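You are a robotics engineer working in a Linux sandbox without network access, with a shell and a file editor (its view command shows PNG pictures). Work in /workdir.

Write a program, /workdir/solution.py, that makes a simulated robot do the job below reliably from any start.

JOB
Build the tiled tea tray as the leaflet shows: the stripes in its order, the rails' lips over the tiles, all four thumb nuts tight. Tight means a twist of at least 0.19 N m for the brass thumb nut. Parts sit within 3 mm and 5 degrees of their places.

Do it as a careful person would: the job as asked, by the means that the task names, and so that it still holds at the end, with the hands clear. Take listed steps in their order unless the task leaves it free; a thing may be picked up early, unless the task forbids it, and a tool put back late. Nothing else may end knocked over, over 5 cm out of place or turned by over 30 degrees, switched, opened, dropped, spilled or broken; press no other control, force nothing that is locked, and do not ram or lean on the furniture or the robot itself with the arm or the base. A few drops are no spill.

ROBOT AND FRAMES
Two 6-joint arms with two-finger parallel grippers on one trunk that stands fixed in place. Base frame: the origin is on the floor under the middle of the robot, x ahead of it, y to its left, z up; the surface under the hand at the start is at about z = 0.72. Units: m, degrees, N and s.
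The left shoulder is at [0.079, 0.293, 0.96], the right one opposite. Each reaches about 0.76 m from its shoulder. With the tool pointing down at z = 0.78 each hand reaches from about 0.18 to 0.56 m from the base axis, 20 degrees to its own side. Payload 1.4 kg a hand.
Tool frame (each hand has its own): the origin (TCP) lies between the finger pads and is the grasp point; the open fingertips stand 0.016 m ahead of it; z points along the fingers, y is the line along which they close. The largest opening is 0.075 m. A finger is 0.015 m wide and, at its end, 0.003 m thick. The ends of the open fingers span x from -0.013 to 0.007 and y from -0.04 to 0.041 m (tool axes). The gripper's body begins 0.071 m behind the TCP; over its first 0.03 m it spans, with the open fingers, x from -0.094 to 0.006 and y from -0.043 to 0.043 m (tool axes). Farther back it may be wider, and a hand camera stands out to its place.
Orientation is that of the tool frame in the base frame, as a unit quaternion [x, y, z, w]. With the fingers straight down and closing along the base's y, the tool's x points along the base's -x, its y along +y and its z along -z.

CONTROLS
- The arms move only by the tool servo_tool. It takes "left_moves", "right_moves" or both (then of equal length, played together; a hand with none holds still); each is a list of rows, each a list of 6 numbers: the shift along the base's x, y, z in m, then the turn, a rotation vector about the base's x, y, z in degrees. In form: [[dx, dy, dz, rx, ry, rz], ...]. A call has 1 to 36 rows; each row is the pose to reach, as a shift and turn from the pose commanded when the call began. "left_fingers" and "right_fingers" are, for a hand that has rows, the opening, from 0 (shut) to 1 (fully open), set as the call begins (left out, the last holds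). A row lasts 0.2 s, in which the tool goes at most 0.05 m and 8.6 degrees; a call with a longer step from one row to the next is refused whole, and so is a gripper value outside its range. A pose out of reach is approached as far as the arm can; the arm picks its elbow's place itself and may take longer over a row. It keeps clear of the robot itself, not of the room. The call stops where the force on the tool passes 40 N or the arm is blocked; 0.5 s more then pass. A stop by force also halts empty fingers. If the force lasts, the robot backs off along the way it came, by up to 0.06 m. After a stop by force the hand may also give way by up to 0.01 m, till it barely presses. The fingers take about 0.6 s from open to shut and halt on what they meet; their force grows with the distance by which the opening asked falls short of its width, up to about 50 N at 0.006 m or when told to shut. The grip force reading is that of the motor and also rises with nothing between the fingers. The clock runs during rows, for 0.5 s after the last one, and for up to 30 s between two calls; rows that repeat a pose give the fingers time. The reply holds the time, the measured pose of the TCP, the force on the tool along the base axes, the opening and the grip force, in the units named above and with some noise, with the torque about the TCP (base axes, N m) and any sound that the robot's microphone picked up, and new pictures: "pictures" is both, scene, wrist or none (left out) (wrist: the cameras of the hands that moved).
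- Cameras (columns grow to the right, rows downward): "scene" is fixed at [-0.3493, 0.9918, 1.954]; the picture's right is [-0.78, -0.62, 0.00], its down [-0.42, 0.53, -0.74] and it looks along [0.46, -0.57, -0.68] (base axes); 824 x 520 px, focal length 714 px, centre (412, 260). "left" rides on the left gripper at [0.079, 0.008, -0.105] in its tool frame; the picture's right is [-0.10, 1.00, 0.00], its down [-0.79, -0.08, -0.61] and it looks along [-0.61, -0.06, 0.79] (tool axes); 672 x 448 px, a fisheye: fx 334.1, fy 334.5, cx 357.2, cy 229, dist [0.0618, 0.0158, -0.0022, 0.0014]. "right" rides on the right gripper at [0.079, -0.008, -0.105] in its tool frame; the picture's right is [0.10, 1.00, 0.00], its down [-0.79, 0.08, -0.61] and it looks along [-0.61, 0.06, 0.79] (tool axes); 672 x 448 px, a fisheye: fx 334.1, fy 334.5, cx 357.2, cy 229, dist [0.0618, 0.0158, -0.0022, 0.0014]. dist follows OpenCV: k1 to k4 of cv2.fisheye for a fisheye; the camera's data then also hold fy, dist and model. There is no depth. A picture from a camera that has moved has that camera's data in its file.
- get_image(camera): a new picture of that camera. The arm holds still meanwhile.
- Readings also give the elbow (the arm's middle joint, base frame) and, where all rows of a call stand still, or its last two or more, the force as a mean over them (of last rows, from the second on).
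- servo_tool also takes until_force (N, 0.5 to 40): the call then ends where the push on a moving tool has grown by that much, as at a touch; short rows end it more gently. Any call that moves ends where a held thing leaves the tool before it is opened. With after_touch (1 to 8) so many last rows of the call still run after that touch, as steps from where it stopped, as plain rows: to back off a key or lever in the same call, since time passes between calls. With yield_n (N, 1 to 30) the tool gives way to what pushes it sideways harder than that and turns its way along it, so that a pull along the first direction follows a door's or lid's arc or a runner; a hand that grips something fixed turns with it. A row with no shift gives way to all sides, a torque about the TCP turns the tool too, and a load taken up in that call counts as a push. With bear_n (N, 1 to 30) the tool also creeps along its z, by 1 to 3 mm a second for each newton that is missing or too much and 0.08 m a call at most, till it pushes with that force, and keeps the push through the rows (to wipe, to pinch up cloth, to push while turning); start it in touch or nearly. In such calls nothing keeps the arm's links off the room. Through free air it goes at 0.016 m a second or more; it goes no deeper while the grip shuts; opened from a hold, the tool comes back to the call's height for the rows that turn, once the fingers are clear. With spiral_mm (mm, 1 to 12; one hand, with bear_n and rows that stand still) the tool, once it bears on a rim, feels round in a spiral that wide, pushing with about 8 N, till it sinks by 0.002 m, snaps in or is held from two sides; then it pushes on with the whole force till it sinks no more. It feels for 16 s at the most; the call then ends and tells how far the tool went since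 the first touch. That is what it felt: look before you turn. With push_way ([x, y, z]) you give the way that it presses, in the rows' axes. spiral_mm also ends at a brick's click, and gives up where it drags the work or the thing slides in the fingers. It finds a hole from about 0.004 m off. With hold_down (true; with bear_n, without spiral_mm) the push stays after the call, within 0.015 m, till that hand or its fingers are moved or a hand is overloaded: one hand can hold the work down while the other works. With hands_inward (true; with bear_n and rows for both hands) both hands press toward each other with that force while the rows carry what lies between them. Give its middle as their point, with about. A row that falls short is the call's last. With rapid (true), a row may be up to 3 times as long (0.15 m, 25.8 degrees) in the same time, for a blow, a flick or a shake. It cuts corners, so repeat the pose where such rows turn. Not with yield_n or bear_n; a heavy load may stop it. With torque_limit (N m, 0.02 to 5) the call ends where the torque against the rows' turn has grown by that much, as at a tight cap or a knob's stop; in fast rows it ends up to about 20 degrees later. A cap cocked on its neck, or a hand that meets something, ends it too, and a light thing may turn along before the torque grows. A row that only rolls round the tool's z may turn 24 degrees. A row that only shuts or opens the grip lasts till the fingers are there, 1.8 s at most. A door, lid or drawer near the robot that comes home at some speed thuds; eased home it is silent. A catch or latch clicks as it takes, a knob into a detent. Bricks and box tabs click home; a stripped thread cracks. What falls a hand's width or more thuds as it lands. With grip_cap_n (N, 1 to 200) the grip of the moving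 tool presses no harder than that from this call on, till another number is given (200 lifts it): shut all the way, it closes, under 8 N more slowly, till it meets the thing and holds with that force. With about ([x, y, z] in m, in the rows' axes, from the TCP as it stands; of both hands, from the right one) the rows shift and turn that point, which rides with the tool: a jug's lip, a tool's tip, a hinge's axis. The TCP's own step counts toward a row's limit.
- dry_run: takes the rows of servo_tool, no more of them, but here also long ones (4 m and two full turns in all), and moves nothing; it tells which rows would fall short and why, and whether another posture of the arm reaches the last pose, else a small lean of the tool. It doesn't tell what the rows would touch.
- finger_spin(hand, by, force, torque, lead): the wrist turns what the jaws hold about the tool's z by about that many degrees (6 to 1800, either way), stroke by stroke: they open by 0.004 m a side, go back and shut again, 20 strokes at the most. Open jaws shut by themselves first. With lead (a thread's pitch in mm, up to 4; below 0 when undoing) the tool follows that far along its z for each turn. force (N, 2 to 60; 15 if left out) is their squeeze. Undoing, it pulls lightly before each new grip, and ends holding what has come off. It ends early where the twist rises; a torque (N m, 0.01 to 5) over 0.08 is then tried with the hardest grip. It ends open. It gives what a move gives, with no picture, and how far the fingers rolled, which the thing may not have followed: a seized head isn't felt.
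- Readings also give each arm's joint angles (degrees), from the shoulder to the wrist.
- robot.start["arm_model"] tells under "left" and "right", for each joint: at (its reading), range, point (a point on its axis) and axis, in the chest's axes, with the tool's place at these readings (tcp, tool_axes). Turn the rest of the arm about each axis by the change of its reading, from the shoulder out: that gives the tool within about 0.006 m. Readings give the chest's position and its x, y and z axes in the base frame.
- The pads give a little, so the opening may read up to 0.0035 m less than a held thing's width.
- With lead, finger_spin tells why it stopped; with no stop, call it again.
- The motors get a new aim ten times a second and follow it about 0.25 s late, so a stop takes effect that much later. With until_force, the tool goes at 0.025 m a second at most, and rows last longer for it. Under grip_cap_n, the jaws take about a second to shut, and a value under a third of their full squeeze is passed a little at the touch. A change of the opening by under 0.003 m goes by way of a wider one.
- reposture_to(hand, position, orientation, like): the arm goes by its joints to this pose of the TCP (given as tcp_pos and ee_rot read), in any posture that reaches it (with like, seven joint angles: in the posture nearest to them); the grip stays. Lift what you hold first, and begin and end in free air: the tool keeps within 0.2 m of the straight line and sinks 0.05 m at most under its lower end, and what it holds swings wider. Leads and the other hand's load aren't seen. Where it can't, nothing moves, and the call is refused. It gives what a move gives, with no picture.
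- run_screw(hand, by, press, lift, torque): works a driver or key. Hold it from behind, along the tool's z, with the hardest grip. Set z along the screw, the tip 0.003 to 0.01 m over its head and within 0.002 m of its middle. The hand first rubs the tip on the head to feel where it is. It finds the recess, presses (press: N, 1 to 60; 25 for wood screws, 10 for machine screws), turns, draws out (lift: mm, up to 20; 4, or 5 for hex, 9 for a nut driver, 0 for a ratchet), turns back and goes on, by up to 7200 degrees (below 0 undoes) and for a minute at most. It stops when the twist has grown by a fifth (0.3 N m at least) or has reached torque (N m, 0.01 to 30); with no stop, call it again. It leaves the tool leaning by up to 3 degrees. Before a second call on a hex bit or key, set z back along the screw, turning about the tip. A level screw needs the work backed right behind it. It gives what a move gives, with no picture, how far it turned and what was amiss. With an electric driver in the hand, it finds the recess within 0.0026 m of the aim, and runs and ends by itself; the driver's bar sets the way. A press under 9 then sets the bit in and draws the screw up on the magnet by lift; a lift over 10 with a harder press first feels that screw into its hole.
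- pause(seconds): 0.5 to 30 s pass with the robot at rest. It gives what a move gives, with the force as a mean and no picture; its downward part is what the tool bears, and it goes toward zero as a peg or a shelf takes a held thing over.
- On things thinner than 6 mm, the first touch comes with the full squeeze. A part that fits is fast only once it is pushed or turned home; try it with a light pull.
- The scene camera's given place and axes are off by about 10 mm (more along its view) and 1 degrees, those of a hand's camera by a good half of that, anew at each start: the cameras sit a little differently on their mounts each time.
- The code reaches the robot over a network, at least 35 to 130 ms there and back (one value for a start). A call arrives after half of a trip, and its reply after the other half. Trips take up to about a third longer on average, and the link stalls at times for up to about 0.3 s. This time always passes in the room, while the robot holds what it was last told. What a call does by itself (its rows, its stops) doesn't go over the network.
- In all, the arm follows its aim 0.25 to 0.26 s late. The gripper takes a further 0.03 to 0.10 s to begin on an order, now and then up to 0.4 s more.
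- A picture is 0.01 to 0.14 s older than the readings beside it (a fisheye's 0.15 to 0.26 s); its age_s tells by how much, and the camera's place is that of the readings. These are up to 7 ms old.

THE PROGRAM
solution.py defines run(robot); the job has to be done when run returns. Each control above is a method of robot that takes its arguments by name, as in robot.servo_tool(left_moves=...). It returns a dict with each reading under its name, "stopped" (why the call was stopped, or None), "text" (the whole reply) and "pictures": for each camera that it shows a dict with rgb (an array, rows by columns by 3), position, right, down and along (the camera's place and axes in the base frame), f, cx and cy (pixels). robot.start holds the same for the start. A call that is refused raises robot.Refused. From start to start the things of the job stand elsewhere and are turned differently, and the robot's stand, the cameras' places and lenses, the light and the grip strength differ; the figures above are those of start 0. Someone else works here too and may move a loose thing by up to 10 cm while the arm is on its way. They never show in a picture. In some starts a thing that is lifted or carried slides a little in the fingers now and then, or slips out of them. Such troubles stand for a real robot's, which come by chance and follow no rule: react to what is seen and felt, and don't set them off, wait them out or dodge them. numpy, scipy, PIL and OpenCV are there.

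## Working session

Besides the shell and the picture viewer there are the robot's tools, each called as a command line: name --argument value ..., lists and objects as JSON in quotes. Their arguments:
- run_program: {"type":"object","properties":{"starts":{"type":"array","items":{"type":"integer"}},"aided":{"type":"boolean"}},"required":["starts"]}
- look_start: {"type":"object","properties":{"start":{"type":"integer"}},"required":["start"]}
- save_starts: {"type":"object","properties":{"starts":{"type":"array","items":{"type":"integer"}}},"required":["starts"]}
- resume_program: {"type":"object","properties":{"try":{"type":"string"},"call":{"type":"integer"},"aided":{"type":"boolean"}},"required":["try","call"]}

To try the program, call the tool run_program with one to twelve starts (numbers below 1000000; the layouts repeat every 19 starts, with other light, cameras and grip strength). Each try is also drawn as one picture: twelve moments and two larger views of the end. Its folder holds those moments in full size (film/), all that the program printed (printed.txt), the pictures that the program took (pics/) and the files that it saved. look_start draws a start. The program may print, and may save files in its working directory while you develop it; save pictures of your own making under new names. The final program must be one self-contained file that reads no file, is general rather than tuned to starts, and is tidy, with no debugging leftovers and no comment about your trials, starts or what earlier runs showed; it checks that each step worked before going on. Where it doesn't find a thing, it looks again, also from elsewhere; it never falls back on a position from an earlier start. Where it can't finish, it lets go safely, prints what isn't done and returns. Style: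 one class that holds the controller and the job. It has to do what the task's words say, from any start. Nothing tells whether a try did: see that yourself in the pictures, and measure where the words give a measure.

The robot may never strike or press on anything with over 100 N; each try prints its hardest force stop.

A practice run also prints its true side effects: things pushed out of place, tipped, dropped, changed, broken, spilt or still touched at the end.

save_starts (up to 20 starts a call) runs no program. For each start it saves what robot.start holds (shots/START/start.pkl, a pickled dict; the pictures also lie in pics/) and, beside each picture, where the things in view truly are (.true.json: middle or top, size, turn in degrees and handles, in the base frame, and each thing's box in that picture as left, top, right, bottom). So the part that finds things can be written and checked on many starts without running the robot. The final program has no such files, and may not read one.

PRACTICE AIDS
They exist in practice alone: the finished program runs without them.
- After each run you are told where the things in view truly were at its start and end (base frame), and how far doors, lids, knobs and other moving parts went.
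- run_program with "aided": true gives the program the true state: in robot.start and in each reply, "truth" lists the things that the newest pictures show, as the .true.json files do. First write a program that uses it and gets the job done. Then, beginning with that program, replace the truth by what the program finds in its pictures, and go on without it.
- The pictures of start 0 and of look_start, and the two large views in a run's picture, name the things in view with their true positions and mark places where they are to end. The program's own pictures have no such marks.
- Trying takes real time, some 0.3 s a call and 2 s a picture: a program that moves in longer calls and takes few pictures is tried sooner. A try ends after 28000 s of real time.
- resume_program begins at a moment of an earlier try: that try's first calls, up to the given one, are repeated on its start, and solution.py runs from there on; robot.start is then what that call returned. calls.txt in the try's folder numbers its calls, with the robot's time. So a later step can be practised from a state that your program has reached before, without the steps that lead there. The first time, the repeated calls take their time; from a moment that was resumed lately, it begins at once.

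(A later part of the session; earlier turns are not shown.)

```bash
cd /workdir && cat src/d_arm.py src/e_touch.py src/f_controller.py
```

```text
# ---------------------------------------------------------------- the arms
# Joints: azimuth, shoulder, elbow, wrist pitch, wrist lean and roll.  All of this takes stacks.

DOWN = np.diag([-1.0, 1.0, -1.0, 1.0])
SHOULDER_OUT, UPPER_ARM, FOREARM, ELBOW_STRAIGHT = 0.020, 0.264, 0.2522, 13.75 * DEG
WRIST, HAND, TCP_ASIDE = 0.0739, 0.1665, 0.0442
JOINT_LOW = np.array([-120, -20, 27, -60, -60, -113]) * DEG
JOINT_HIGH = np.array([120, 105, 155, 82, 60, 113]) * DEG
# Spread of an arm's errors: joint offsets, wrist sag, pose of its foot and of its tool, arm sag.
ARM_ERRORS = np.r_[np.full(6, 3.5 * DEG), 0.5 * DEG, 0.3 * DEG, np.full(3, 0.01), np.full(3, 0.6 * DEG),
                   np.full(3, 0.002), np.full(3, 0.4 * DEG), np.full(2, 0.6 * DEG)]


def about(axis, angle):
    angle = np.asarray(angle, float)
    pose = np.tile(np.eye(4), angle.shape + (1, 1))
    i, j = (axis + 1) % 3, (axis + 2) % 3
    pose[..., i, i] = pose[..., j, j] = np.cos(angle)
    pose[..., j, i], pose[..., i, j] = np.sin(angle), -np.sin(angle)
    return pose


def tool_pose(position, yaw=0.0, tilt=0.0, lean=0.0):
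    """Fingers down; tilt points them away from the camera, lean to one side."""
    return rigid(position) @ about(2, yaw) @ about(0, lean) @ about(1, -tilt) @ DOWN


def forward(joints):
    """The tool's pose in the frame of the arm's foot."""
    azimuth, shoulder, elbow, pitch, lean, roll = np.moveaxis(joints, -1, 0)
    return (about(2, azimuth) @ rigid((SHOULDER_OUT, 0, 0)) @ about(1, shoulder) @ rigid((0, 0, UPPER_ARM))
            @ about(1, elbow - ELBOW_STRAIGHT) @ rigid((0, 0, FOREARM)) @ about(1, pitch + ELBOW_STRAIGHT - np.pi)
            @ rigid((0, 0, -WRIST)) @ about(0, lean) @ about(2, roll) @ rigid((-TCP_ASIDE, 0, -HAND)) @ DOWN)


def backward(pose):
    """The joints for a tool pose.  Out of reach, the elbow goes on past straight."""
    wrist = pose[..., :3, 3] - TCP_ASIDE * pose[..., :3, 0] - HAND * pose[..., :3, 2]
    azimuth = np.arctan2(wrist[..., 1], wrist[..., 0])
    turn = about(2, -azimuth) @ pose @ DOWN
    slant = np.arctan2(turn[..., 0, 2], turn[..., 2, 2])
    out = norm(wrist[..., :2]) + WRIST * np.sin(slant) - SHOULDER_OUT
    up = wrist[..., 2] + WRIST * np.cos(slant)
    cosine = (out ** 2 + up ** 2 - UPPER_ARM ** 2 - FOREARM ** 2) / (2 * UPPER_ARM * FOREARM)
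    bend = np.arccos(np.clip(cosine, -1, 1)) - 3 * np.maximum(cosine - 1, 0)
    shoulder = np.arctan2(out, up) - np.arctan2(FOREARM * np.sin(bend), UPPER_ARM + FOREARM * np.cos(bend))
    elbow = bend + ELBOW_STRAIGHT
    return np.stack([azimuth, shoulder, elbow, slant + np.pi - shoulder - elbow,
                     -np.arcsin(np.clip(turn[..., 1, 2], -1, 1)), np.arctan2(turn[..., 1, 0], turn[..., 1, 1])], -1)


def joint_offsets(errors, joints):
    offsets = np.zeros_like(joints) + errors[:6]
    upper, fore = np.sin(joints[..., 1]), np.sin(joints[..., 1:3].sum(-1) - ELBOW_STRAIGHT)
    hand = np.sin(joints[..., 1:4].sum(-1))
    offsets[..., 1] += errors[20] * (upper + 0.6 * fore + 0.15 * hand - 1)
    offsets[..., 2] += errors[21] * (fore + 0.25 * hand - 1)
    offsets[..., 3] += errors[6] * hand
    offsets[..., 4] -= errors[7] * np.sin(joints[..., 4])
    return offsets


def true_tool(foot, errors, read):
    """Where the tool truly is when it reads like that."""
    joints = backward(inverse(foot) @ read)
    return (foot @ rigid(errors[8:11], errors[11:14]) @ forward(joints + joint_offsets(errors, joints))
            @ rigid(errors[14:17], errors[17:20]))


def joints_for(foot, errors, tool):
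    """The joints, as read and as they truly are, that put the tool there."""
    joints = backward(inverse(foot @ rigid(errors[8:11], errors[11:14])) @ tool
                      @ inverse(rigid(errors[14:17], errors[17:20])))
    return joints - joint_offsets(errors, joints), joints


def joint_room(joints):
    """The least distance of any joint from its limit; negative beyond it."""
    return np.minimum(joints - JOINT_LOW, JOINT_HIGH - joints).min(-1)


def path_between(start, goal, pace):
    """Poses for the rows of a move, in the foot's frame.  The wrist swings round the foot, so that
    the way stays within reach, and a level load stays level."""
    def numbers(pose):
        wrist = pose[:3, 3] - TCP_ASIDE * pose[:3, 0] - HAND * pose[:3, 2]
        azimuth = np.arctan2(wrist[1], wrist[0])
        turn = about(2, -azimuth) @ pose @ DOWN
        return np.array([azimuth, norm(wrist[:2]), pose[2, 3], np.arctan2(-turn[0, 1], turn[1, 1]),
                         np.arctan2(turn[2, 0], turn[2, 2]), np.arcsin(turn[2, 1])])

    def pose_at(share):
        azimuth, radius, height, yaw, tilt, lean = first + share * (last - first)
        pose = tool_pose((0, 0, 0), azimuth + yaw, tilt, lean)
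        pose[:3, 3] = radius * about(2, azimuth)[:3, 0] + TCP_ASIDE * pose[:3, 0] + HAND * pose[:3, 2]
        pose[2, 3] = height
        return forward(np.clip(backward(pose), JOINT_LOW - (0, 0, 8 * DEG, 0, 0, 4 * DEG), JOINT_HIGH + 4 * DEG))

    first, last = numbers(start), numbers(goal)
    rough = [pose_at(share) for share in np.linspace(0, 1, 7)]
    steps = [difference(b, a) for a, b in zip(rough, rough[1:])]
    count = int(np.ceil(6 * max(max(norm(s[:3]) / 0.044, norm(s[3:]) / (7.5 * DEG), 1e-6) for s in steps) / pace))
    return [pose_at((index + 1) / count) for index in range(count)]



# ---------------------------------------------------------------- grips
# A grip is the tool's pose in the part's frame.

GRIP_DEPTH = {'tile': 0.0045, 'rail': 0.0055, 'bar': 0.006, 'nut': 0.008}
HOVER, PLAY = 0.026, 0.0055


def grip_width(part):
    return part.size[1] + 0.005 * (part.kind == 'rail')


def symmetries(part):
    """The turns after which the part looks the same."""
    return about(2, np.linspace(0, 2 * np.pi, {'rail': 1, 'nut': 24}.get(part.kind, 2), endpoint=False))


def grips_on(part):
    """Ways to hold a part: their poses and costs, and whether they are square enough to fit it with."""
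    reach, best = {'tile': (0.06, -0.02), 'rail': (0.1, -0.085), 'bar': (0.06, -0.025), 'nut': (0, 0)}[part.kind]
    skews = {'tile': (0, -14, 14, -28, 28), 'rail': (0, 180)}.get(part.kind, (0,))
    width, poses, costs, square = grip_width(part), [], [], []
    for tilt, lean, skew in itertools.product((0, 8, 16, 24, 32), (0, -7, 7, -14, 14), skews):
        slope = width * abs(np.sin(lean * DEG))
        if slope < 0.0045:
            pose = tool_pose((0, 0, 0), skew * DEG, tilt * DEG, lean * DEG)
            straight = lean == 0 and skew % 180 == 0
            depth = GRIP_DEPTH[part.kind] if straight else min(part.size[2] - 0.002, 0.008)
            height = part.size[2] - depth + 0.003 * np.sin(tilt * DEG) + slope / 2 + PLAY * abs(np.sin(lean * DEG))
            for offset in np.arange(-reach, reach + MM, 0.01):
                tip = (offset * np.sign(np.cos(skew * DEG)), (width - part.size[1]) / 2, height)
                pose[:3, 3] = tip - TIP * pose[:3, 2]
                poses.append(pose.copy())
                costs.append(((offset - best) / 0.04) ** 2 + (tilt / 20) ** 2
                             + abs(lean) / 6 + abs(wrap(skew, 180)) / 7)
                square.append(straight and tilt <= {'tile': 24, 'nut': 0}.get(part.kind, 16))
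    return Record(poses=np.array(poses), costs=np.array(costs), square=np.array(square))


def hand_points(gap):
    """Points on the hand's lower faces, in the tool's frame: of the fingertips, and of the rest."""
    z = np.r_[TIP:0.003:-0.003, 0.0:-0.066:-0.005]
    thickness, back = np.interp(z, FINGER_Z, FINGER_THICKNESS), np.interp(z, FINGER_Z, FINGER_BACK)
    front = np.full_like(z, FINGER_FRONT)
    fingers = np.vstack([np.c_[x, side * (gap / 2 + y), z] for side in (-1, 1) for x, y in (
        (front, thickness), (back, 0 * z + MM), ((front + back) / 2, thickness * 0.6))])
    body = ground_grid((-0.094, -0.05), (0.01, 0.051), -0.068, 0.0125).reshape(-1, 3)
    camera = ground_grid((0.03, -0.02), (0.111, 0.021), -0.088, 0.02).reshape(-1, 3)
    return fingers[fingers[:, 2] > 0.002], np.vstack([fingers[fingers[:, 2] <= 0.002], body, camera])


def hand_clear(tools, gap, things):
    """For a stack of tool poses: whether the hand stays clear of the things and the table."""
    clear = np.ones(len(tools), bool)
    for points, beside, above in zip(hand_points(gap), (0.0012, 0.004), (0.0004, 0.003)):
        if clear.any():
            world = (points @ tools[clear, :3, :3].transpose(0, 2, 1) + tools[clear, None, :3, 3]).reshape(-1, 3)
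            low = world[:, 2] < TABLE + CLUTTER_HEIGHT + above
            free = ~low
            free[low] = world[low, 2] > ground_height(world[low], things, beside) + above
            clear[clear] = free.reshape(-1, len(points)).all(1)
    return clear


def footprint(part, margin=0.0):
    """Points all over the underside of a part, in its frame."""
    half = np.array([part.size[0], grip_width(part)]) / 2 + margin
    xs, ys = (np.linspace(-h, h, int(h / 0.002) + 2) for h in half)
    return np.stack(np.broadcast_arrays(xs[:, None], ys + (grip_width(part) - part.size[1]) / 2, 0.0), -1).reshape(-1, 3)


def level_spot(part, x, y, yaw, things):
    """The pose in which the part would lie level there, with room round it, or None."""
    pose = flat_pose(x, y, 0, yaw)
    spots = footprint(part, 0.009)
    heights = ground_height(apply(pose, spots), things)
    pose[2, 3] = heights.max()
    carried = spots[heights > pose[2, 3] - 0.001, :2]
    needed = np.minimum(part.size[:2] * (0.25, 0.4) + 0.004, 0.06) if part.kind != 'nut' else part.size[:2] / 2
    if (carried.max(0) > needed).all() and (carried.min(0) < -needed).all() and len(carried) > 0.4 * len(spots):
        return pose
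    return None


def push_poses(part, point, way, tip_height):
    """Tool poses, with their costs, in which the shut fingers touch the part's side at that point,
    ready to push it that way."""
    options = list(itertools.product(np.arange(0, 360, 15), (0, 12, 24, 34), (0, -15, 15, -30, 30, -45, 45)))
    heading = np.arctan2(way[1], way[0])
    poses = np.array([tool_pose((0, 0, 0), heading + yaw * DEG, tilt * DEG, lean * DEG) for yaw, tilt, lean in options])
    fingers = np.vstack(hand_points(0.0))
    fingers = fingers[fingers[:, 2] > -0.03] @ poses[:, :3, :3].transpose(0, 2, 1)
    poses[:, 2, 3] = tip_height - fingers[..., 2].min(1)
    below = fingers[..., 2] + poses[:, None, 2, 3] < point[2] + 0.001
    foremost = fingers[np.arange(len(poses)), np.where(below, fingers @ way, -1).argmax(1)]
    middle = (fingers * below[..., None]).sum(1) / below.sum(1)[:, None]
    poses[:, :2, 3] = (point - middle - ((foremost - middle) @ way)[:, None] * way)[:, :2]
    yaw, tilt, lean = np.array(options).T
    return poses, (tilt / 20) ** 2 + (lean / 20) ** 2 + np.abs(np.sin(2 * yaw * DEG)) + 2 * np.maximum(np.cos(yaw * DEG), 0)

class TrayBuilder:
    """The controller of both arms, and the job.  A step that goes wrong raises RuntimeError."""

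    def __init__(self, robot):
        self.robot, self.arms, self.workers = robot, {}, []
        self.board, self.parts, self.mats, self.clutter, self.lost = None, [], [], [], None
        for side, way in zip(SIDES, (1, -1)):
            picture = robot.start['pictures'][side]
            arm = Record(side=side, way=way, foot=rigid((0.06, 0.3 * way, robot.start['chest position'][2])),
                         errors=np.zeros(len(ARM_ERRORS)), fix=np.eye(4), wood=wood_colour(picture),
                         held=None, grip=None, parked=False)
            self.take_readings(arm, robot.start)
            arm.command, arm.mount = arm.read, inverse(arm.read) @ camera_pose(picture)
            self.arms[side] = arm

    # ------------------------------------------------------------ moving

    def take_readings(self, arm, reply):
        arm.read = quaternion_pose(reply[f'{arm.side}_tcp_pos'], reply[f'{arm.side}_ee_rot'])
        arm.gap, arm.force = reply[f'{arm.side}_finger_gap'], np.array(reply[f'{arm.side}_force'])

    def tool(self, arm):
        """Where the tool truly is."""
        return arm.fix @ true_tool(arm.foot, arm.errors, arm.read)

    def reading_for(self, arm, tool):
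        return arm.foot @ forward(joints_for(arm.foot, arm.errors, inverse(arm.fix) @ tool)[0])

    def room(self, arm, tools):
        """How far the joints stay from their limits at these tool poses."""
        return np.minimum(*map(joint_room, joints_for(arm.foot, arm.errors, tools)))

    def servo(self, arm, commands, gap=None, picture=False, may_stop=False, **options):
        """Plays commanded poses, in as many calls as they need."""
        if gap is not None:
            options[f'{arm.side}_fingers'] = float(np.clip(gap / 0.075, 0, 1))
        while commands:
            steps = [difference(pose, arm.command) for pose in commands[:36]]
            count = next((i for i, step in enumerate(steps) if norm(step[3:]) > 150 * DEG), len(steps))
            options[f'{arm.side}_moves'] = [(step / np.repeat([1, DEG], 3)).tolist() for step in steps[:count]]
            if picture and count == len(commands):
                options['pictures'] = 'wrist'
            reply = self.robot.servo_tool(**options)
            self.take_readings(arm, reply)
            arm.command, commands = commands[count - 1], commands[count:]
            if reply['stopped'] or 'out of reach' in reply['text']:
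                arm.command = arm.read
            dbg_servo(self, arm, reply)  #dbg
            if reply['stopped']:
                if may_stop:
                    break
                raise RuntimeError(f'the {arm.side} hand was stopped')
        return reply

    def move(self, arm, *goals, pace=1.0, rest=1, **options):
        """Takes the tool through true poses, resting so many rows at the last."""
        commands, to_foot = [arm.command], inverse(arm.foot)
        for goal in goals:
            if self.room(arm, inverse(arm.fix) @ goal) < -6 * DEG:
                raise RuntimeError(f'a place is out of the {arm.side} hand\'s reach')
            rows = path_between(to_foot @ commands[-1], to_foot @ self.reading_for(arm, goal), pace)
            commands += [arm.foot @ row for row in rows + rows[-1:]]
        arm.parked = arm.parked and not goals
        commands = commands[1:-1] + commands[-1:] * rest
        return self.servo(arm, commands, **options)

    def correct(self, arm, goal, **options):
        """Adds to the command what the tool still lacks of the goal, against the joints' friction."""
        step = difference(goal, self.tool(arm))
        step /= max(1, norm(step[:3]) / 0.02, norm(step[3:]) / (4 * DEG))
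        return self.servo(arm, [nudged(arm.command, step)] * 2, **options)

    def safe_height(self, arm):
        """The height of the TCP at which the hand and its load pass over everything."""
        tops = [apply(thing.pose, thing.boxes[:, 1])[:, 2].max() for thing in self.things() if thing is not arm.held]
        return max(tops, default=TABLE + 0.1) + TIP + (0.028 if arm.held else 0.02)

    def lifted(self, arm, pose, height):
        """The pose raised to that height, and drawn in as far as the arm needs for it."""
        pose = rigid(max(height - pose[2, 3], 0) * UP) @ pose
        inward = unit(np.r_[arm.foot[:2, 3] - pose[:2, 3], 0])
        options = np.array([rigid(inward * distance) @ pose for distance in np.arange(0, 0.15, 0.005)])
        return options[np.argmax(self.room(arm, options) > -2 * DEG)]

    def travel(self, arm, goal, **options):
        """Goes up, across and down to the goal, with the other arm out of the way."""
        for other in self.arms.values():
            if other is not arm:
                self.park(other)
        here, height = self.tool(arm), self.safe_height(arm)
        if norm(difference(goal, here)[:2]) > 0.08:
            arm.fix = np.eye(4)
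            here = self.tool(arm)
        return self.move(arm, self.lifted(arm, here, height), self.lifted(arm, goal, height), goal, **options)

    def park(self, arm):
        if not arm.parked:
            azimuth, height = arm.way * 42 * DEG, TABLE + 0.23
            place = arm.foot[:3, 3] + 0.27 * about(2, azimuth)[:3, 0]
            here = self.tool(arm)
            self.move(arm, self.lifted(arm, here, self.safe_height(arm)),
                      tool_pose((*(arm.foot[:2, 3] + (0.27, 0)), height), 0, 10 * DEG),
                      tool_pose((*place[:2], height), azimuth, 10 * DEG))
            arm.parked = True

    def distance(self, arm, pose):
        return norm(pose[:2, 3] - arm.foot[:2, 3])

    def things(self):
        return [self.board, *self.parts] if self.board else []

    # ------------------------------------------------------------ surveying

    def viewpoint(self, arm, target, yaw, tilt, distance):
        """A tool pose from which the camera sees the target, turned by yaw from the arm's heading."""
        outward = unit(np.r_[target[:2] - arm.foot[:2, 3], 0])
        for back in np.r_[np.arange(0, 0.3, 0.01), -np.arange(0, 0.3, 0.01)]:
            pose = tool_pose((0, 0, 0), np.arctan2(outward[1], outward[0]) + yaw, tilt)
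            sight = pose[:3, :3] @ (-np.sin(17 * DEG), 0, np.cos(17 * DEG))
            pose[:3, 3] = target - distance * sight - pose[:3, :3] @ arm.mount[:3, 3] - back * outward
            pose[2, 3] = max(pose[2, 3], self.safe_height(arm) + 0.02)
            if self.room(arm, pose) > (3 if arm.errors.any() else 9) * DEG and norm(pose[:2, 3] - arm.foot[:2, 3]) > 0.17:
                return pose
        return None

    def view_of(self, arm, reply):
        tool = self.tool(arm)
        view = make_view(reply['pictures'][arm.side], tool @ arm.mount, arm.wood)
        mask_hand(view, tool, arm.gap)
        return view

    def sight_board(self):
        """Finds the board roughly: in the first pictures, else in new ones from other places."""
        pictures = self.robot.start['pictures']
        views = [make_view(pictures['scene'], camera_pose(pictures['scene']), wood_colour(pictures['scene']))]
        views += [self.view_of(arm, self.robot.start) for arm in self.arms.values()]
        for side, y in (('right', -0.1), ('left', 0.1), ('right', -0.4), ('left', 0.4), (None, None)):
            pose = find_board(views, flat_pose(0.42, 0, 0, 0), (0.33, 0.75))
            if pose is not None:
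                self.board = make_part('board', pose=pose)
                return
            if side:
                arm = self.arms[side]
                goal = self.viewpoint(arm, np.array([0.42, y, TABLE]), 0, 10 * DEG, 0.34)
                views = [self.view_of(arm, self.travel(arm, goal, rest=3, picture=True))]
        raise RuntimeError('the board is not to be seen')

    def photograph(self, arm, targets, gap):
        """Pictures of (place on the board's plane, yaw, tilt, distance), each with its readings."""
        shots = []
        for place, yaw, tilt, distance in targets:
            goal = self.viewpoint(arm, apply(self.board.pose, (*place, 0)), yaw * DEG, tilt * DEG, distance)
            if goal is not None:
                reply = self.travel(arm, goal, rest=3, gap=gap, picture=True)
                shots.append(Record(arm=arm, read=arm.read, gap=arm.gap, picture=reply['pictures'][arm.side]))
        return shots

    def develop(self, shot):
        arm = shot.arm
        tool = true_tool(arm.foot, arm.errors, shot.read)
        view = make_view(shot.picture, tool @ arm.mount, arm.wood)
        mask_hand(view, tool, shot.gap)
        return view

    def calibrate(self, arm, sightings):
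        """Measures where the arm's camera sits and how its readings err, on pictures of the board."""
        shots = self.photograph(arm, [((0, 0), arm.way * yaw, tilt, distance) for yaw, tilt, distance in (
            (0, 10, 0.34), (50, 15, 0.31), (90, 8, 0.28), (20, 32, 0.31), (-10, 3, 0.25), (-45, 12, 0.29),
            (-85, 25, 0.29))], 0.075)
        arm.wood = np.median([wood_colour(shot.picture) for shot in shots], 0)
        mean = dict(shots[0].picture, rgb=np.mean([shot.picture['rgb'] for shot in shots], 0, np.float32))
        arm.mount, share = fit_mount(make_view(mean, arm.mount, arm.wood), np.mean([shot.gap for shot in shots]))
        dbg('mount', arm.side, share)  #dbg
        waiting = shots
        for spread in (1.0, 0.3, 1.5):
            for shot in waiting:
                view = self.develop(shot)
                shot.weight, clear = lock_on_board(view, self.board, spread * freedom_of(25, 25, 25, 4, 4, 4))
                dbg('lock', arm.side, clear)  #dbg
                if clear > 0.6:
                    shot.on_board = inverse(self.board.pose) @ view.pose
                    sightings.append(shot)
                    self.fit_errors(sightings)
            waiting = [shot for shot in waiting if not hasattr(shot, 'on_board')]
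        return len(shots) - len(waiting) >= 4 and share > 0.5

    def fit_errors(self, sightings):
        """Fits both arms' errors and the board's place to the cameras' poses as seen on the board."""
        size, origin = len(ARM_ERRORS), self.board.pose
        scatter = np.diag(np.repeat([0.6 * MM, 0.15 * DEG], 3) ** 2)
        whiten = [np.linalg.cholesky(np.linalg.inv(np.linalg.inv(shot.weight) + scatter)).T for shot in sightings]

        def misfit(x, shots):
            board = nudged(origin, np.r_[x[-3:-1], 0, 0, 0, x[-1]])
            errors = dict(zip(SIDES, (x[:size], x[size:-3])))
            return np.array([difference(board @ shot.on_board, true_tool(
                shot.arm.foot, errors[shot.arm.side], shot.read) @ shot.arm.mount) for shot in shots])

        x = np.r_[self.arms['left'].errors, self.arms['right'].errors, 0, 0, 0]
        spread = np.r_[ARM_ERRORS, ARM_ERRORS, 0.05, 0.05, 0.2]
        for _ in range(2):
            misfits, information, pull = misfit(x, sightings), np.diag(spread ** -2), -x / spread ** 2
            for shot, matrix, base in zip(sightings, whiten, misfits):
                first = size * SIDES.index(shot.arm.side)
                rows = np.zeros((6, len(x)))
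                for k in [*range(first, first + size), -3, -2, -1]:
                    rows[:, k] = matrix @ (base - misfit(x + 1e-5 * np.eye(len(x))[k], [shot])[0]) / 1e-5
                trust = 1 / np.sqrt(1 + (norm(matrix @ base) / 5) ** 2)
                information += trust * rows.T @ rows
                pull += trust * rows.T @ matrix @ base
            x = x + np.linalg.solve(information, pull)
        self.arms['left'].errors, self.arms['right'].errors = x[:size], x[size:-3]
        self.board.pose = nudged(origin, np.r_[x[-3:-1], 0, 0, 0, x[-1]])
        dbg_fit(misfit(x, sightings))  #dbg

    def survey(self):
        """Calibrates the arms on the board, then finds the mats and the kit's parts around it."""
        self.sight_board()
        self.workers = [arm for arm in self.arms.values() if self.distance(arm, self.board.pose) < 0.68]
        sightings, shots = [], []
        for arm in reversed(self.workers):
            if not self.calibrate(arm, sightings) and not self.calibrate(arm, sightings):
                raise RuntimeError(f'the {arm.side} camera does not make out the board')
            for side in (-arm.way,) if len(self.workers) > 1 else (1, -1):
                shots += self.photograph(arm, [((side * u, v), side * yaw, 12, 0.29) for u, v, yaw in (
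                    (0.10, 0.22, -25), (0.30, 0.20, 30), (0.40, 0.08, -30), (0.36, -0.06, 20), (0.27, -0.08, -20))], 0)
        dbg_save(self, 'shots', sightings, shots)  #dbg
        self.take_stock(sightings, shots)

    def take_stock(self, sightings, shots):
        """Finds the mats and the parts in the survey's pictures, and refines the calibration on them."""
        shots, board = sightings + shots, self.board
        views = [self.develop(shot) for shot in shots]
        for _ in range(2):
            plan = plan_view(views, board.pose @ rigid((0, 0.11, 0)), (0.64, 0.31))
            self.mats = find_mats(plan)
            self.parts += find_parts(views, plan, self.missing(), self.things(), self.mats)
            for part in self.parts:
                fit_loose(best_views(views, part.pose[:3, 3]), part, [board, *self.mats], [], 1.5, 5)
            weights = align_views(views, board, self.parts)
        self.clutter = find_clutter(plan, board, self.things() + self.mats)
        for shot, view, weight in zip(shots, views, weights):
            shot.on_board, shot.weight = inverse(board.pose) @ view.pose, weight
        to_board = inverse(board.pose)
        self.fit_errors(shots)
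        for thing in self.parts + self.mats + self.clutter:
            thing.pose = board.pose @ to_board @ thing.pose
        for part in self.parts:
            settle_part(part, self.others(part))
        dbg('stock', len(self.parts), 'missing', self.missing())  #dbg
        return views, plan  #dbg

    def missing(self):
        names = list(KIT)
        for part in self.parts:
            names.remove((part.kind, part.colour))
        return names
```

```bash
cd /workdir && cat src/g_handling.py src/h_job.py
```

```text
    # ------------------------------------------------------------ looking

    def others(self, *parts):
        """Everything that the hand could meet, apart from those parts."""
        return without(self.things() + self.mats + self.clutter, *parts, *(arm.held for arm in self.arms.values()))

    def over_board(self, pose, margin=0.0):
        return (np.abs(apply(inverse(self.board.pose), pose[:3, 3])[:2]) < self.board.size[:2] / 2 + margin).all()

    def look(self, arm, reply=None, focus=None, at_board=None):
        """Corrects the tool's pose on a picture, and measures the held part and the parts nearby.
        The focus is a part that may lie a few millimetres off; it gets its merit noted."""
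        view = self.view_of(arm, reply or self.move(arm, rest=2, picture=True))
        old = self.tool(arm)  #dbg
        if arm.held:
            self.fit_held(arm, view)
            mask_part(view, arm.held)
        tool = self.tool(arm)
        at_board = self.over_board(focus.pose if focus else tool, 0.01) if at_board is None else at_board
        pivot = np.r_[tool[:2, 3], TABLE + 0.02]
        around = [thing for thing in self.things() if thing is not arm.held
                  and norm(thing.pose[:3, 3] - pivot) < 0.2 + thing.size[0] / 2 + (thing is self.board)]
        near = [thing for thing in around if self.over_board(thing.pose) == at_board]
        anchors = [thing for thing in near if thing.play < 0.5 or not at_board]
        freedom = freedom_of(2, 2, 1.2, 0.3, 0.3, 0.4)
        edges = list(filter(None, (measure(view, thing, without(around, thing), 12) for thing in anchors)))
        if edges:
            view.pose = nudged(view.pose, -search_step(edges, pivot, freedom, 12), pivot)
        if at_board:
            polish([view], anchors, [(view, freedom, pivot)], without(around, *anchors), (2.0, 1.2))
        if focus:
            focus.merit = fit_loose([view], focus, self.others(focus), without(around, focus), 2.0, 12)
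            settle_part(focus, self.others(focus))
        movable = [part for part in near if part.play > 0]
        before = [part.pose for part in movable]
        free = [(view, freedom, pivot)] + [(part, part_freedom(part), part.pose[:3, 3].copy()) for part in movable]
        polish([view], near, free, without(around, *near), (2.0, 1.3, 1.0))
        for part, pose in zip(movable, before):
            if part is not focus and (part.play < 0.5 or clearness([view], part, without(around, part)) < 0.5):
                part.pose = pose
        arm.fix = view.pose @ inverse(true_tool(arm.foot, arm.errors, arm.read) @ arm.mount)
        if at_board:
            self.follow_board(arm, view)
        if arm.held:
            arm.held.pose = self.tool(arm) @ arm.grip
        dbg_look(self, arm, view, old, focus, around)  #dbg
        return view

    def follow_board(self, arm, view):
        """A correction that is larger than the arm's errors means that the board has slid."""
        raw = true_tool(arm.foot, arm.errors, arm.read)
        step = difference(raw, self.tool(arm)) * (1, 1, 0, 0, 0, 1)
        if norm(step[:2]) > 0.003 or abs(step[5]) > 0.8 * DEG:
            slide = nudged(np.eye(4), 0.7 * step, self.tool(arm)[:3, 3])
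            dbg('board slid', mmdeg(step))  #dbg
            for thing in [thing for thing in self.things() if self.over_board(thing.pose)] + [view]:
                thing.pose = slide @ thing.pose
            arm.fix = slide @ arm.fix

    def fit_held(self, arm, view):
        """Measures how the held part sits in the fingers: as it was gripped, or else as it has slid."""
        part, tool = arm.held, self.tool(arm)
        pivot, turns, tries = apply(tool, (0, 0, TIP - 0.003)), part.kind != 'nut', []
        for grip, slide, swing, reach in ((arm.first_grip, 1.2, 1.0, 9), (arm.grip, 5.0, 5.0, 24)):
            part.pose = tool @ grip
            shift_to_edges([view], part, [], freedom_of(slide, 0.3, 0.4 * slide, 0, swing, 0.4 * turns, axes=part.pose), reach, pivot)
            freedom = freedom_of(1.2, 0.3, 0.5, 0.2, 0.8, 0.4 * turns, axes=part.pose)
            polish([view], [part], [(part, freedom, pivot)])
            tries.append((clearness([view], part, []) - 0.08 * len(tries), part.pose))
            if tries[0][0] > 0.65:
                break
        part.merit, part.pose = max(tries, key=lambda attempt: attempt[0])
        arm.grip = inverse(tool) @ part.pose

    # ------------------------------------------------------------ planning

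    def strain(self, arm, part, pose, grips, opening=None, turns=None):
        """What each grip costs the arm on the part at that pose (infinite where it can't be had), and
        the best turn of the part for it.  With an opening, the hand must also stay clear of things."""
        turns = symmetries(part) if turns is None else turns
        tools = pose @ turns[:, None] @ grips
        room = np.minimum(self.room(arm, tools), self.room(arm, rigid(HOVER * UP) @ tools) + 3 * DEG)
        joints = joints_for(arm.foot, arm.errors, tools)[0]
        costs = np.where(room > 1.5 * DEG, np.maximum(1 - room / (12 * DEG), 0) * 2 + (joints[..., 5] / 2) ** 2, np.inf)
        if opening is not None:
            open_to = np.isfinite(costs)
            costs[open_to] += np.where(hand_clear(tools[open_to], opening, self.others(part)), 0, np.inf)
        return costs.min(0), turns[costs.argmin(0)]

    def carries(self, arm, part, start, goal, grips, careful=True):
        """The cheapest way for the arm to take the part from one pose to another, or None."""
        opening = grip_width(part) + 2 * PLAY if careful else None
        costs, turns = self.strain(arm, part, start, grips.poses, opening)
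        good = np.flatnonzero(np.isfinite(costs))
        if not len(good):
            return None
        more, last = self.strain(arm, part, goal, grips.poses[good], opening and opening - PLAY)
        total = grips.costs[good] + costs[good] + more
        best = total.argmin()
        if np.isinf(total[best]):
            return None
        return Record(arm=arm, cost=total[best], turn=turns[good[best]], grip=grips.poses[good[best]], last=last[best])

    def cheapest(self, part, start, goal, grips, careful=True):
        plans = [self.carries(arm, part, start, goal, grips, careful) for arm in self.workers]
        return min(filter(None, plans), key=lambda plan: plan.cost, default=None)

    def staging_spots(self, part):
        """Level poses on the board where the part may be put down for a new grip."""
        things, spots = self.others(part), []
        yaws = (0,) if part.kind == 'nut' else np.arange(0, 2 * np.pi / len(symmetries(part)), 15 * DEG)
        for u, v, yaw in itertools.product(np.arange(-0.1, 0.11, 0.025), (-0.035, 0, 0.035), yaws):
            spot = level_spot(part, *apply(self.board.pose, (u, v, 0))[:2], yaw_of(self.board.pose) + yaw, things)
            if spot is not None and spot[2, 3] < TABLE + FLOOR + TILE_HEIGHT + 0.002:
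                spots.append(spot)
        return spots

    def plan_carry(self, part, goal):
        """The next carry on the part's way to the goal: there at once, or to a spot for a new grip."""
        grips = grips_on(part)
        square = Record(poses=grips.poses[grips.square], costs=grips.costs[grips.square])
        direct = self.cheapest(part, part.pose, goal, square)
        if direct:
            direct.spot = None
            if direct.cost < 4.5:
                return direct
        opening = grip_width(part) + 2 * PLAY
        costs = np.min([self.strain(arm, part, part.pose, grips.poses, opening)[0] for arm in self.workers], 0) + grips.costs
        order = np.argsort(costs)[:min(np.isfinite(costs).sum(), 80)]
        if not len(order):
            return None
        first, routes = Record(poses=grips.poses[order], costs=grips.costs[order]), []
        for spot in self.staging_spots(part):
            legs = [self.cheapest(part, part.pose, spot, first, False), self.cheapest(part, spot, goal, square, False)]
            if all(legs):
                routes.append((legs[0].cost + legs[1].cost + 6 * norm((spot - self.board.pose)[:2, 3]), spot))
        for cost, spot in sorted(routes, key=lambda route: route[0])[:20]:
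            if direct and direct.cost < cost + 2.5:
                break
            plan = self.cheapest(part, part.pose, spot, first)
            if plan and self.cheapest(part, spot, goal, square):
                plan.spot = spot
                return plan
        return direct

    # ------------------------------------------------------------ picking and putting

    def pick(self, part, plan):
        """Grips the part as planned and lifts it clear."""
        arm, width = plan.arm, grip_width(part)

        def grasp(height=0.0):
            return rigid(height * UP) @ part.pose @ plan.turn @ plan.grip

        self.look(arm, self.travel(arm, grasp(HOVER), gap=width + 2 * PLAY, rest=3, picture=True), part)
        if part.merit < 0.3:
            self.lost = part
            raise RuntimeError(f'the {part.kind} is not where it was')
        self.move(arm, grasp(0.012), grasp(), pace=0.4, rest=2)
        for _ in range(3):
            step = difference(grasp(), self.tool(arm))
            if norm(step[:2]) < 0.0012 and abs(step[2]) < 0.0005:
                break
            self.correct(arm, grasp())
        self.move(arm, gap=0, rest=3)
        dbg('gripped', name_of(part), 'gap', arm.gap / MM, 'of', width / MM)  #dbg
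        if not width - 0.004 < arm.gap < width + 0.012:
            self.lost = part
            raise RuntimeError(f'the fingers missed the {part.kind}')
        planned = inverse(plan.turn @ plan.grip)
        arm.first_grip = nudged(planned, difference(inverse(self.tool(arm)) @ part.pose, planned) * (1, 0, 1, 0, 1, 0))
        arm.held, arm.grip, part.fitted, part.play = part, arm.first_grip, False, 1.5
        self.move(arm, rigid(0.015 * UP) @ self.tool(arm), pace=0.25)

    def offer(self, arm, place, height=0.0):
        """The tool's pose that holds the part so high over a place on the board."""
        return rigid(height * UP) @ self.board.pose @ place @ inverse(arm.grip)

    def miss(self, part, place, height=0.0):
        """How far a part is from so high over its place: shifts and turns along its own axes."""
        return difference(inverse(rigid(height * UP) @ self.board.pose @ place) @ part.pose, np.eye(4))

    def bring(self, arm, place, height):
        """Carries the held part to so high over the place, and looks."""
        self.look(arm, self.travel(arm, self.offer(arm, place, height), rest=3, picture=True), at_board=True)

    def release(self, arm, place, play=PLAY, rise=HOVER):
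        """Lets go over the place, lifts the hand and measures where the part has come to lie."""
        part, arm.held = arm.held, None
        self.move(arm, gap=grip_width(part) + 2 * play, rest=2)
        part.pose = flat_pose(*part.pose[:2, 3], TABLE + place[2, 3], yaw_of(part.pose))
        self.look(arm, self.move(arm, rigid(rise * UP) @ self.tool(arm), pace=0.5, rest=3, picture=True), part)

    def stage(self, arm, place):
        """Lays the held part down on the board."""
        self.bring(arm, place, 0.015)
        self.move(arm, self.offer(arm, place, 0.0005), pace=0.2, rest=2)
        self.release(arm, place)

    def fetch(self, part, place, height=0.0):
        """Gets the part into a hand that can hold it so high over its place on the board.
        Returns that arm and the place, turned as the part will lie."""
        for _ in range(3):
            plan = self.plan_carry(part, rigid(height * UP) @ self.board.pose @ place)
            if plan is None:
                raise RuntimeError(f'the {part.kind} is out of reach')
            dbg_plan(part, plan)  #dbg
            turn, spot = plan.last @ inverse(plan.turn), plan.spot
            spot = None if spot is None else inverse(self.board.pose) @ spot @ turn
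            self.pick(part, plan)
            if spot is None:
                return plan.arm, place @ turn
            self.stage(plan.arm, spot)
        raise RuntimeError(f'no grip on the {part.kind} serves')

    def line_up(self, arm, place, height, tolerance, tries=6):
        """Holds the part so high over its place, as exactly as pictures tell."""
        lever = arm.held.size[0] / 2 * (arm.held.kind != 'nut')
        for index in range(tries):
            off = self.miss(arm.held, place, height)
            dbg('line_up', mmdeg(off))  #dbg
            worst = max(abs(off[0]), abs(off[1]) + 0.7 * lever * abs(off[5]), (abs(off[2]) + 0.5 * lever * abs(off[4])) / 2.5)
            if worst < tolerance * (1 + 0.12 * index):
                return True
            self.look(arm, self.correct(arm, self.offer(arm, place, height), picture=True), at_board=True)
        return False

    def plan_push(self, part, point, way, distance, tip_height):
        """The cheapest arm and tool pose with which to push the part from that point, or None."""
        poses, costs = push_poses(part, point, way, tip_height)
        path = [rigid(way * along + UP * up) for along, up in ((-PLAY, 0), (distance, 0), (distance / 2, 0), (-PLAY, 0.016))]
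        plans = []
        for arm in self.workers:
            room = np.min([self.room(arm, shift @ poses) for shift in path], 0)
            total = np.where(room > DEG, costs + 2 * np.maximum(1 - room / (12 * DEG), 0), np.inf)
            good = np.argsort(total)[:min(40, np.isfinite(total).sum())]
            for shift in path[:3]:
                good = good[hand_clear(shift @ poses[good], 0.0, self.others(part))]
            plans += [Record(arm=arm, pose=poses[index], cost=total[index]) for index in good[:1]]
        return min(plans, key=lambda plan: plan.cost, default=None)

    def push(self, part, point, way, distance, tip_height):
        """Pushes a part with the shut fingers; the point is on its upper edge."""
        plan = self.plan_push(part, point, way, distance, tip_height)
        if plan is None:
            raise RuntimeError(f'the fingers can not get at the {part.kind}')
        arm, touch = plan.arm, inverse(part.pose) @ plan.pose
        dbg('PUSH', name_of(part), arm.side, point * 1000, way, distance / MM, 'cost', plan.cost)  #dbg

        def at(along, up=0.0):
            return rigid(way * along + UP * up) @ part.pose @ touch

        self.look(arm, self.travel(arm, at(-PLAY, 0.016), gap=0, rest=3, picture=True), part)
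        self.move(arm, at(-PLAY), pace=0.25, rest=2)
        self.correct(arm, at(-PLAY))
        self.move(arm, at(distance), pace=0.15, rest=2)
        self.correct(arm, at(distance))
        self.move(arm, at(distance - 0.004), at(distance - 0.006, 0.016), pace=0.3)
        return arm

    # ------------------------------------------------------------ finding lost parts

    def nearest_arm(self, pose):
        return min(self.workers, key=lambda arm: self.distance(arm, pose))

    def scan(self, place, yaws=(-30, 30), distance=0.25):
        """Takes pictures of a place and finds the missing parts in them."""
        arm, views = self.nearest_arm(rigid(place)), []
        for yaw in yaws:
            goal = self.viewpoint(arm, np.r_[place[:2], TABLE], yaw * DEG, 12 * DEG, distance)
            if goal is not None:
                reply = self.travel(arm, goal, gap=0, rest=3, picture=True)
                views.append(self.look(arm, reply, at_board=self.over_board(rigid(place), 0.03)))
        if views and self.missing():
            plan = plan_view(views, rigid(place), (0.24, 0.24))
            self.parts += find_parts(views, plan, self.missing(), self.things(), self.mats)
        dbg('scan', place * 1000, 'missing', self.missing())  #dbg
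        return views

    def search(self, name, near=None):
        """Looks for a missing part: where it was last, then all over the table."""
        way = -1 if name[0] == 'tile' else 1
        places = [] if near is None else [near]
        places += list(apply(self.board.pose, [(side * u, v, 0) for side in (way, -way) for u, v in (
            (0.27, 0.22), (0.08, 0.2), (0.3, 0.04), (0.42, 0.1), (0.42, -0.06), (0.1, -0.05))]))
        for place in places:
            self.scan(place)
            if name not in self.missing():
                return
        raise RuntimeError(f'a {name[0]} is not to be found')

    def put_aside(self, arm):
        """Lays the held part on the board, where the arm gets at most easily."""
        part = arm.held
        spots = [spot @ turn for spot in self.staging_spots(part) for turn in symmetries(part)]
        tools = np.array(spots).reshape(-1, 4, 4) @ inverse(arm.grip)
        room = np.where(hand_clear(tools, grip_width(part) + 2 * PLAY, self.others()), self.room(arm, tools), -1)
        if not (room > 0).any():
            raise RuntimeError(f'there is no room to put the {part.kind} down')
        self.stage(arm, inverse(self.board.pose) @ spots[room.argmax()])

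    def recover(self):
        """After a mishap: lifts and empties the hands, and finds again what fell or was not in its place."""
        for arm in self.workers:
            if arm.held and arm.gap < grip_width(arm.held) - 0.006:
                self.lost, arm.held = arm.held, None
            if not arm.parked:
                self.move(arm, self.lifted(arm, self.tool(arm), self.safe_height(arm)), pace=0.3)
            if arm.held:
                self.put_aside(arm)
        if self.lost:
            part, self.lost = self.lost, None
            self.parts = without(self.parts, part)
            self.search((part.kind, part.colour), part.pose[:3, 3])

    # ------------------------------------------------------------ the job

    def choose(self, kind, colour=None):
        """The loose part of that kind that lies highest, or else nearest to an arm."""
        for _ in range(2):
            parts = [part for part in self.parts if (part.kind, part.colour) == (kind, colour) and not part.fitted]
            if parts:
                return min(parts, key=lambda part: self.distance(self.nearest_arm(part.pose), part.pose)
                           - (part.pose[2, 3] > TABLE + FLOOR - MM))
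            self.search((kind, colour))

    def lay_tile(self, index):
        """Lets the tile down beside its neighbour, slides it to its place and drops it the last bit,
        since no finger fits between two tiles."""
        tile = self.choose('tile', STRIPES[index])
        arm, place = self.fetch(tile, stripe_place(index), GRIP_DEPTH['tile'] + 0.002)
        aside = rigid((0.002 * (index > 0), 0, 0)) @ place
        self.bring(arm, aside, 0.02)
        drop = TILE_HEIGHT - apply(inverse(arm.grip), hand_points(arm.gap)[0])[:, 2].min() + 0.002
        self.look(arm, self.move(arm, self.offer(arm, aside, drop), pace=0.3, rest=3, picture=True), at_board=True)
        if not self.line_up(arm, place, drop, 0.6 * MM):
            dbg('NOT LINED UP')  #dbg
        self.release(arm, place, 0.003)
        dbg('TILE', index, 'drop', drop / MM, 'merit', tile.merit, mmdeg(self.miss(tile, place)))  #dbg
        tile.fitted, tile.play, tile.place = True, 0.8, place

    def inspect(self, parts):
        """Measures parts on the board from several sides, their heights and tilts too."""
        views = []
        for u, yaw in ((-0.07, -35), (-0.07, 35), (0.07, 35), (0.07, -35)):
            target = self.board.pose @ rigid((u, 0, 0))
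            arm = self.nearest_arm(target)
            goal = self.viewpoint(arm, target[:3, 3], yaw * DEG, 10 * DEG, 0.22)
            if goal is not None:
                views.append(self.look(arm, self.travel(arm, goal, gap=0, rest=3, picture=True), at_board=True))
        free = [(view, freedom_of(1, 1, 1, 0.3, 0.3, 0.3), self.board.pose[:3, 3]) for view in views]
        free += [(part, freedom_of(1.5, 1, 1, 1, 1, 0.5, axes=part.pose), part.pose[:3, 3].copy()) for part in parts]
        near = [thing for thing in self.things() if self.over_board(thing.pose)]
        polish(views, near, free, widths=(3, 2, 1.3, 1))
        for part in parts:
            part.merit = clearness(views, part, without(near, part))
            dbg('INSPECT', name_of(part), part.merit, mmdeg(self.miss(part, part.place)))  #dbg
        dbg_save(self, 'inspect', views)  #dbg

    def check_tiles(self):
        tiles = [part for part in self.parts if part.kind == 'tile' and part.fitted]
        self.inspect(tiles)
        for tile in tiles:
            tile.pose, tile.play = flat_pose(*tile.pose[:2, 3], TABLE + FLOOR, yaw_of(tile.pose)), 0.15

    def end_heights(self, part, place):
        """How high the part's two holes are over their seats."""
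        holes = np.array([(way * (part.size[0] / 2 - 0.012), 0, 0) for way in (-1, 1)])
        return (apply(part.pose, holes) - apply(self.board.pose @ place, holes))[:, 2]

    def thread(self, kind, place):
        """Lowers a rail or a bar over its two studs."""
        part = self.choose(kind)
        arm, place = self.fetch(part, place)
        top = STUD_TOP - place[2, 3]
        self.bring(arm, place, top + 0.01)
        dbg_save(self, 'over_' + kind, place)  #dbg
        for along, across in ((0, 0), (0, 0), (0, 1.5), (0, -1.5), (1.5, 0), (-1.5, 0)):
            aim = place @ rigid((along * MM, across * MM, 0))
            self.line_up(arm, aim, top + 0.003, 0.6 * MM)
            for depth in (0.002, 0.006):
                reply = self.move(arm, self.offer(arm, aim, top - depth), pace=0.06, rest=3, picture=True)
                self.look(arm, reply, at_board=True)
                heights = self.end_heights(part, place) - top + depth
                dbg('THREAD', depth / MM, mmdeg(self.miss(part, place, top - depth)), 'ends', heights / MM)  #dbg
            if heights.max() < 0.003:
                break
            reply = self.move(arm, self.offer(arm, aim, top + 0.005), pace=0.1, rest=3, picture=True)
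            self.look(arm, reply, at_board=True)
        else:
            raise RuntimeError(f'the {kind} does not go over its studs')
        for height in (top / 2 - 0.002, 0.003):
            self.look(arm, self.move(arm, self.offer(arm, place, height), pace=0.1, rest=3, picture=True), at_board=True)
            dbg('THREAD down', mmdeg(self.miss(part, place, height)))  #dbg
        self.move(arm, self.offer(arm, place, 0.0005), pace=0.1, rest=2)
        self.release(arm, place, rise=0.04)
        dbg('THREAD end', part.merit, mmdeg(self.miss(part, place)))  #dbg
        part.fitted, part.play, part.place = True, 0.4, place

    def screw(self, place):
        """Sets a nut on its stud and turns it tight."""
        nut, top = self.choose('nut'), STUD_TOP - place[2, 3]
        arm, place = self.fetch(nut, place)
        self.bring(arm, place, top + 0.01)
        dbg_save(self, 'over_nut', place)  #dbg
        self.line_up(arm, place, top + 0.002, 0.5 * MM)
        for depth in (0.002, 0.004):
            reply = self.move(arm, self.offer(arm, place, top - depth), pace=0.05, rest=3, picture=True)
            self.look(arm, reply, at_board=True)
            dbg('NUT set', depth / MM, mmdeg(self.miss(nut, place, top)))  #dbg
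        dbg_save(self, 'on_nut', place)  #dbg
        arm.held = None
        for _ in range(5):
            reply = self.robot.finger_spin(hand=arm.side, by=1440, force=15, torque=0.28, lead=0.8)
            self.take_readings(arm, reply)
            arm.command = arm.read
            dbg('SPIN', reply['text'].replace('\n', '; '))  #dbg
            self.look(arm, focus=nut, at_board=True)
            dbg('NUT', nut.merit, mmdeg(self.miss(nut, place)))  #dbg
            if _ and 'N m' in reply['text'].split('\n')[0] and 'no stop' not in reply['text']:
                dbg('maybe tight')
        self.look(arm, self.move(arm, rigid(0.03 * UP) @ self.tool(arm), rest=3, picture=True), nut)
        nut.fitted, nut.place = True, place

    def steps(self):
        steps = [(self.lay_tile, index) for index in range(len(STRIPES))] + [(self.check_tiles,)]
        steps += [(self.thread, 'rail', flat_pose(0, v * STUD_V, FRAME_TOP, np.pi * (v > 0))) for v in (-1, 1)]
        steps += [(self.thread, 'bar', flat_pose(u * STUD_U, 0, FRAME_TOP + RAIL_HEIGHT, np.pi / 2)) for u in (-1, 1)]
        return steps + [(self.screw, flat_pose(u, v, FRAME_TOP + RAIL_HEIGHT + BAR_HEIGHT, 0)) for u, v in STUDS]

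    def build(self):
        self.survey()
        self.carry_on(range(21))

    def carry_on(self, indices):
        for index in indices:
            step, *arguments = self.steps()[index]
            dbg_save(self, 'step%d' % index)  #dbg
            for attempt in range(4):
                try:
                    step(*arguments)
                    break
                except RuntimeError as error:
                    dbg('TROUBLE', index, error)  #dbg
                    if attempt == 3:
                        raise
                    self.recover()
```

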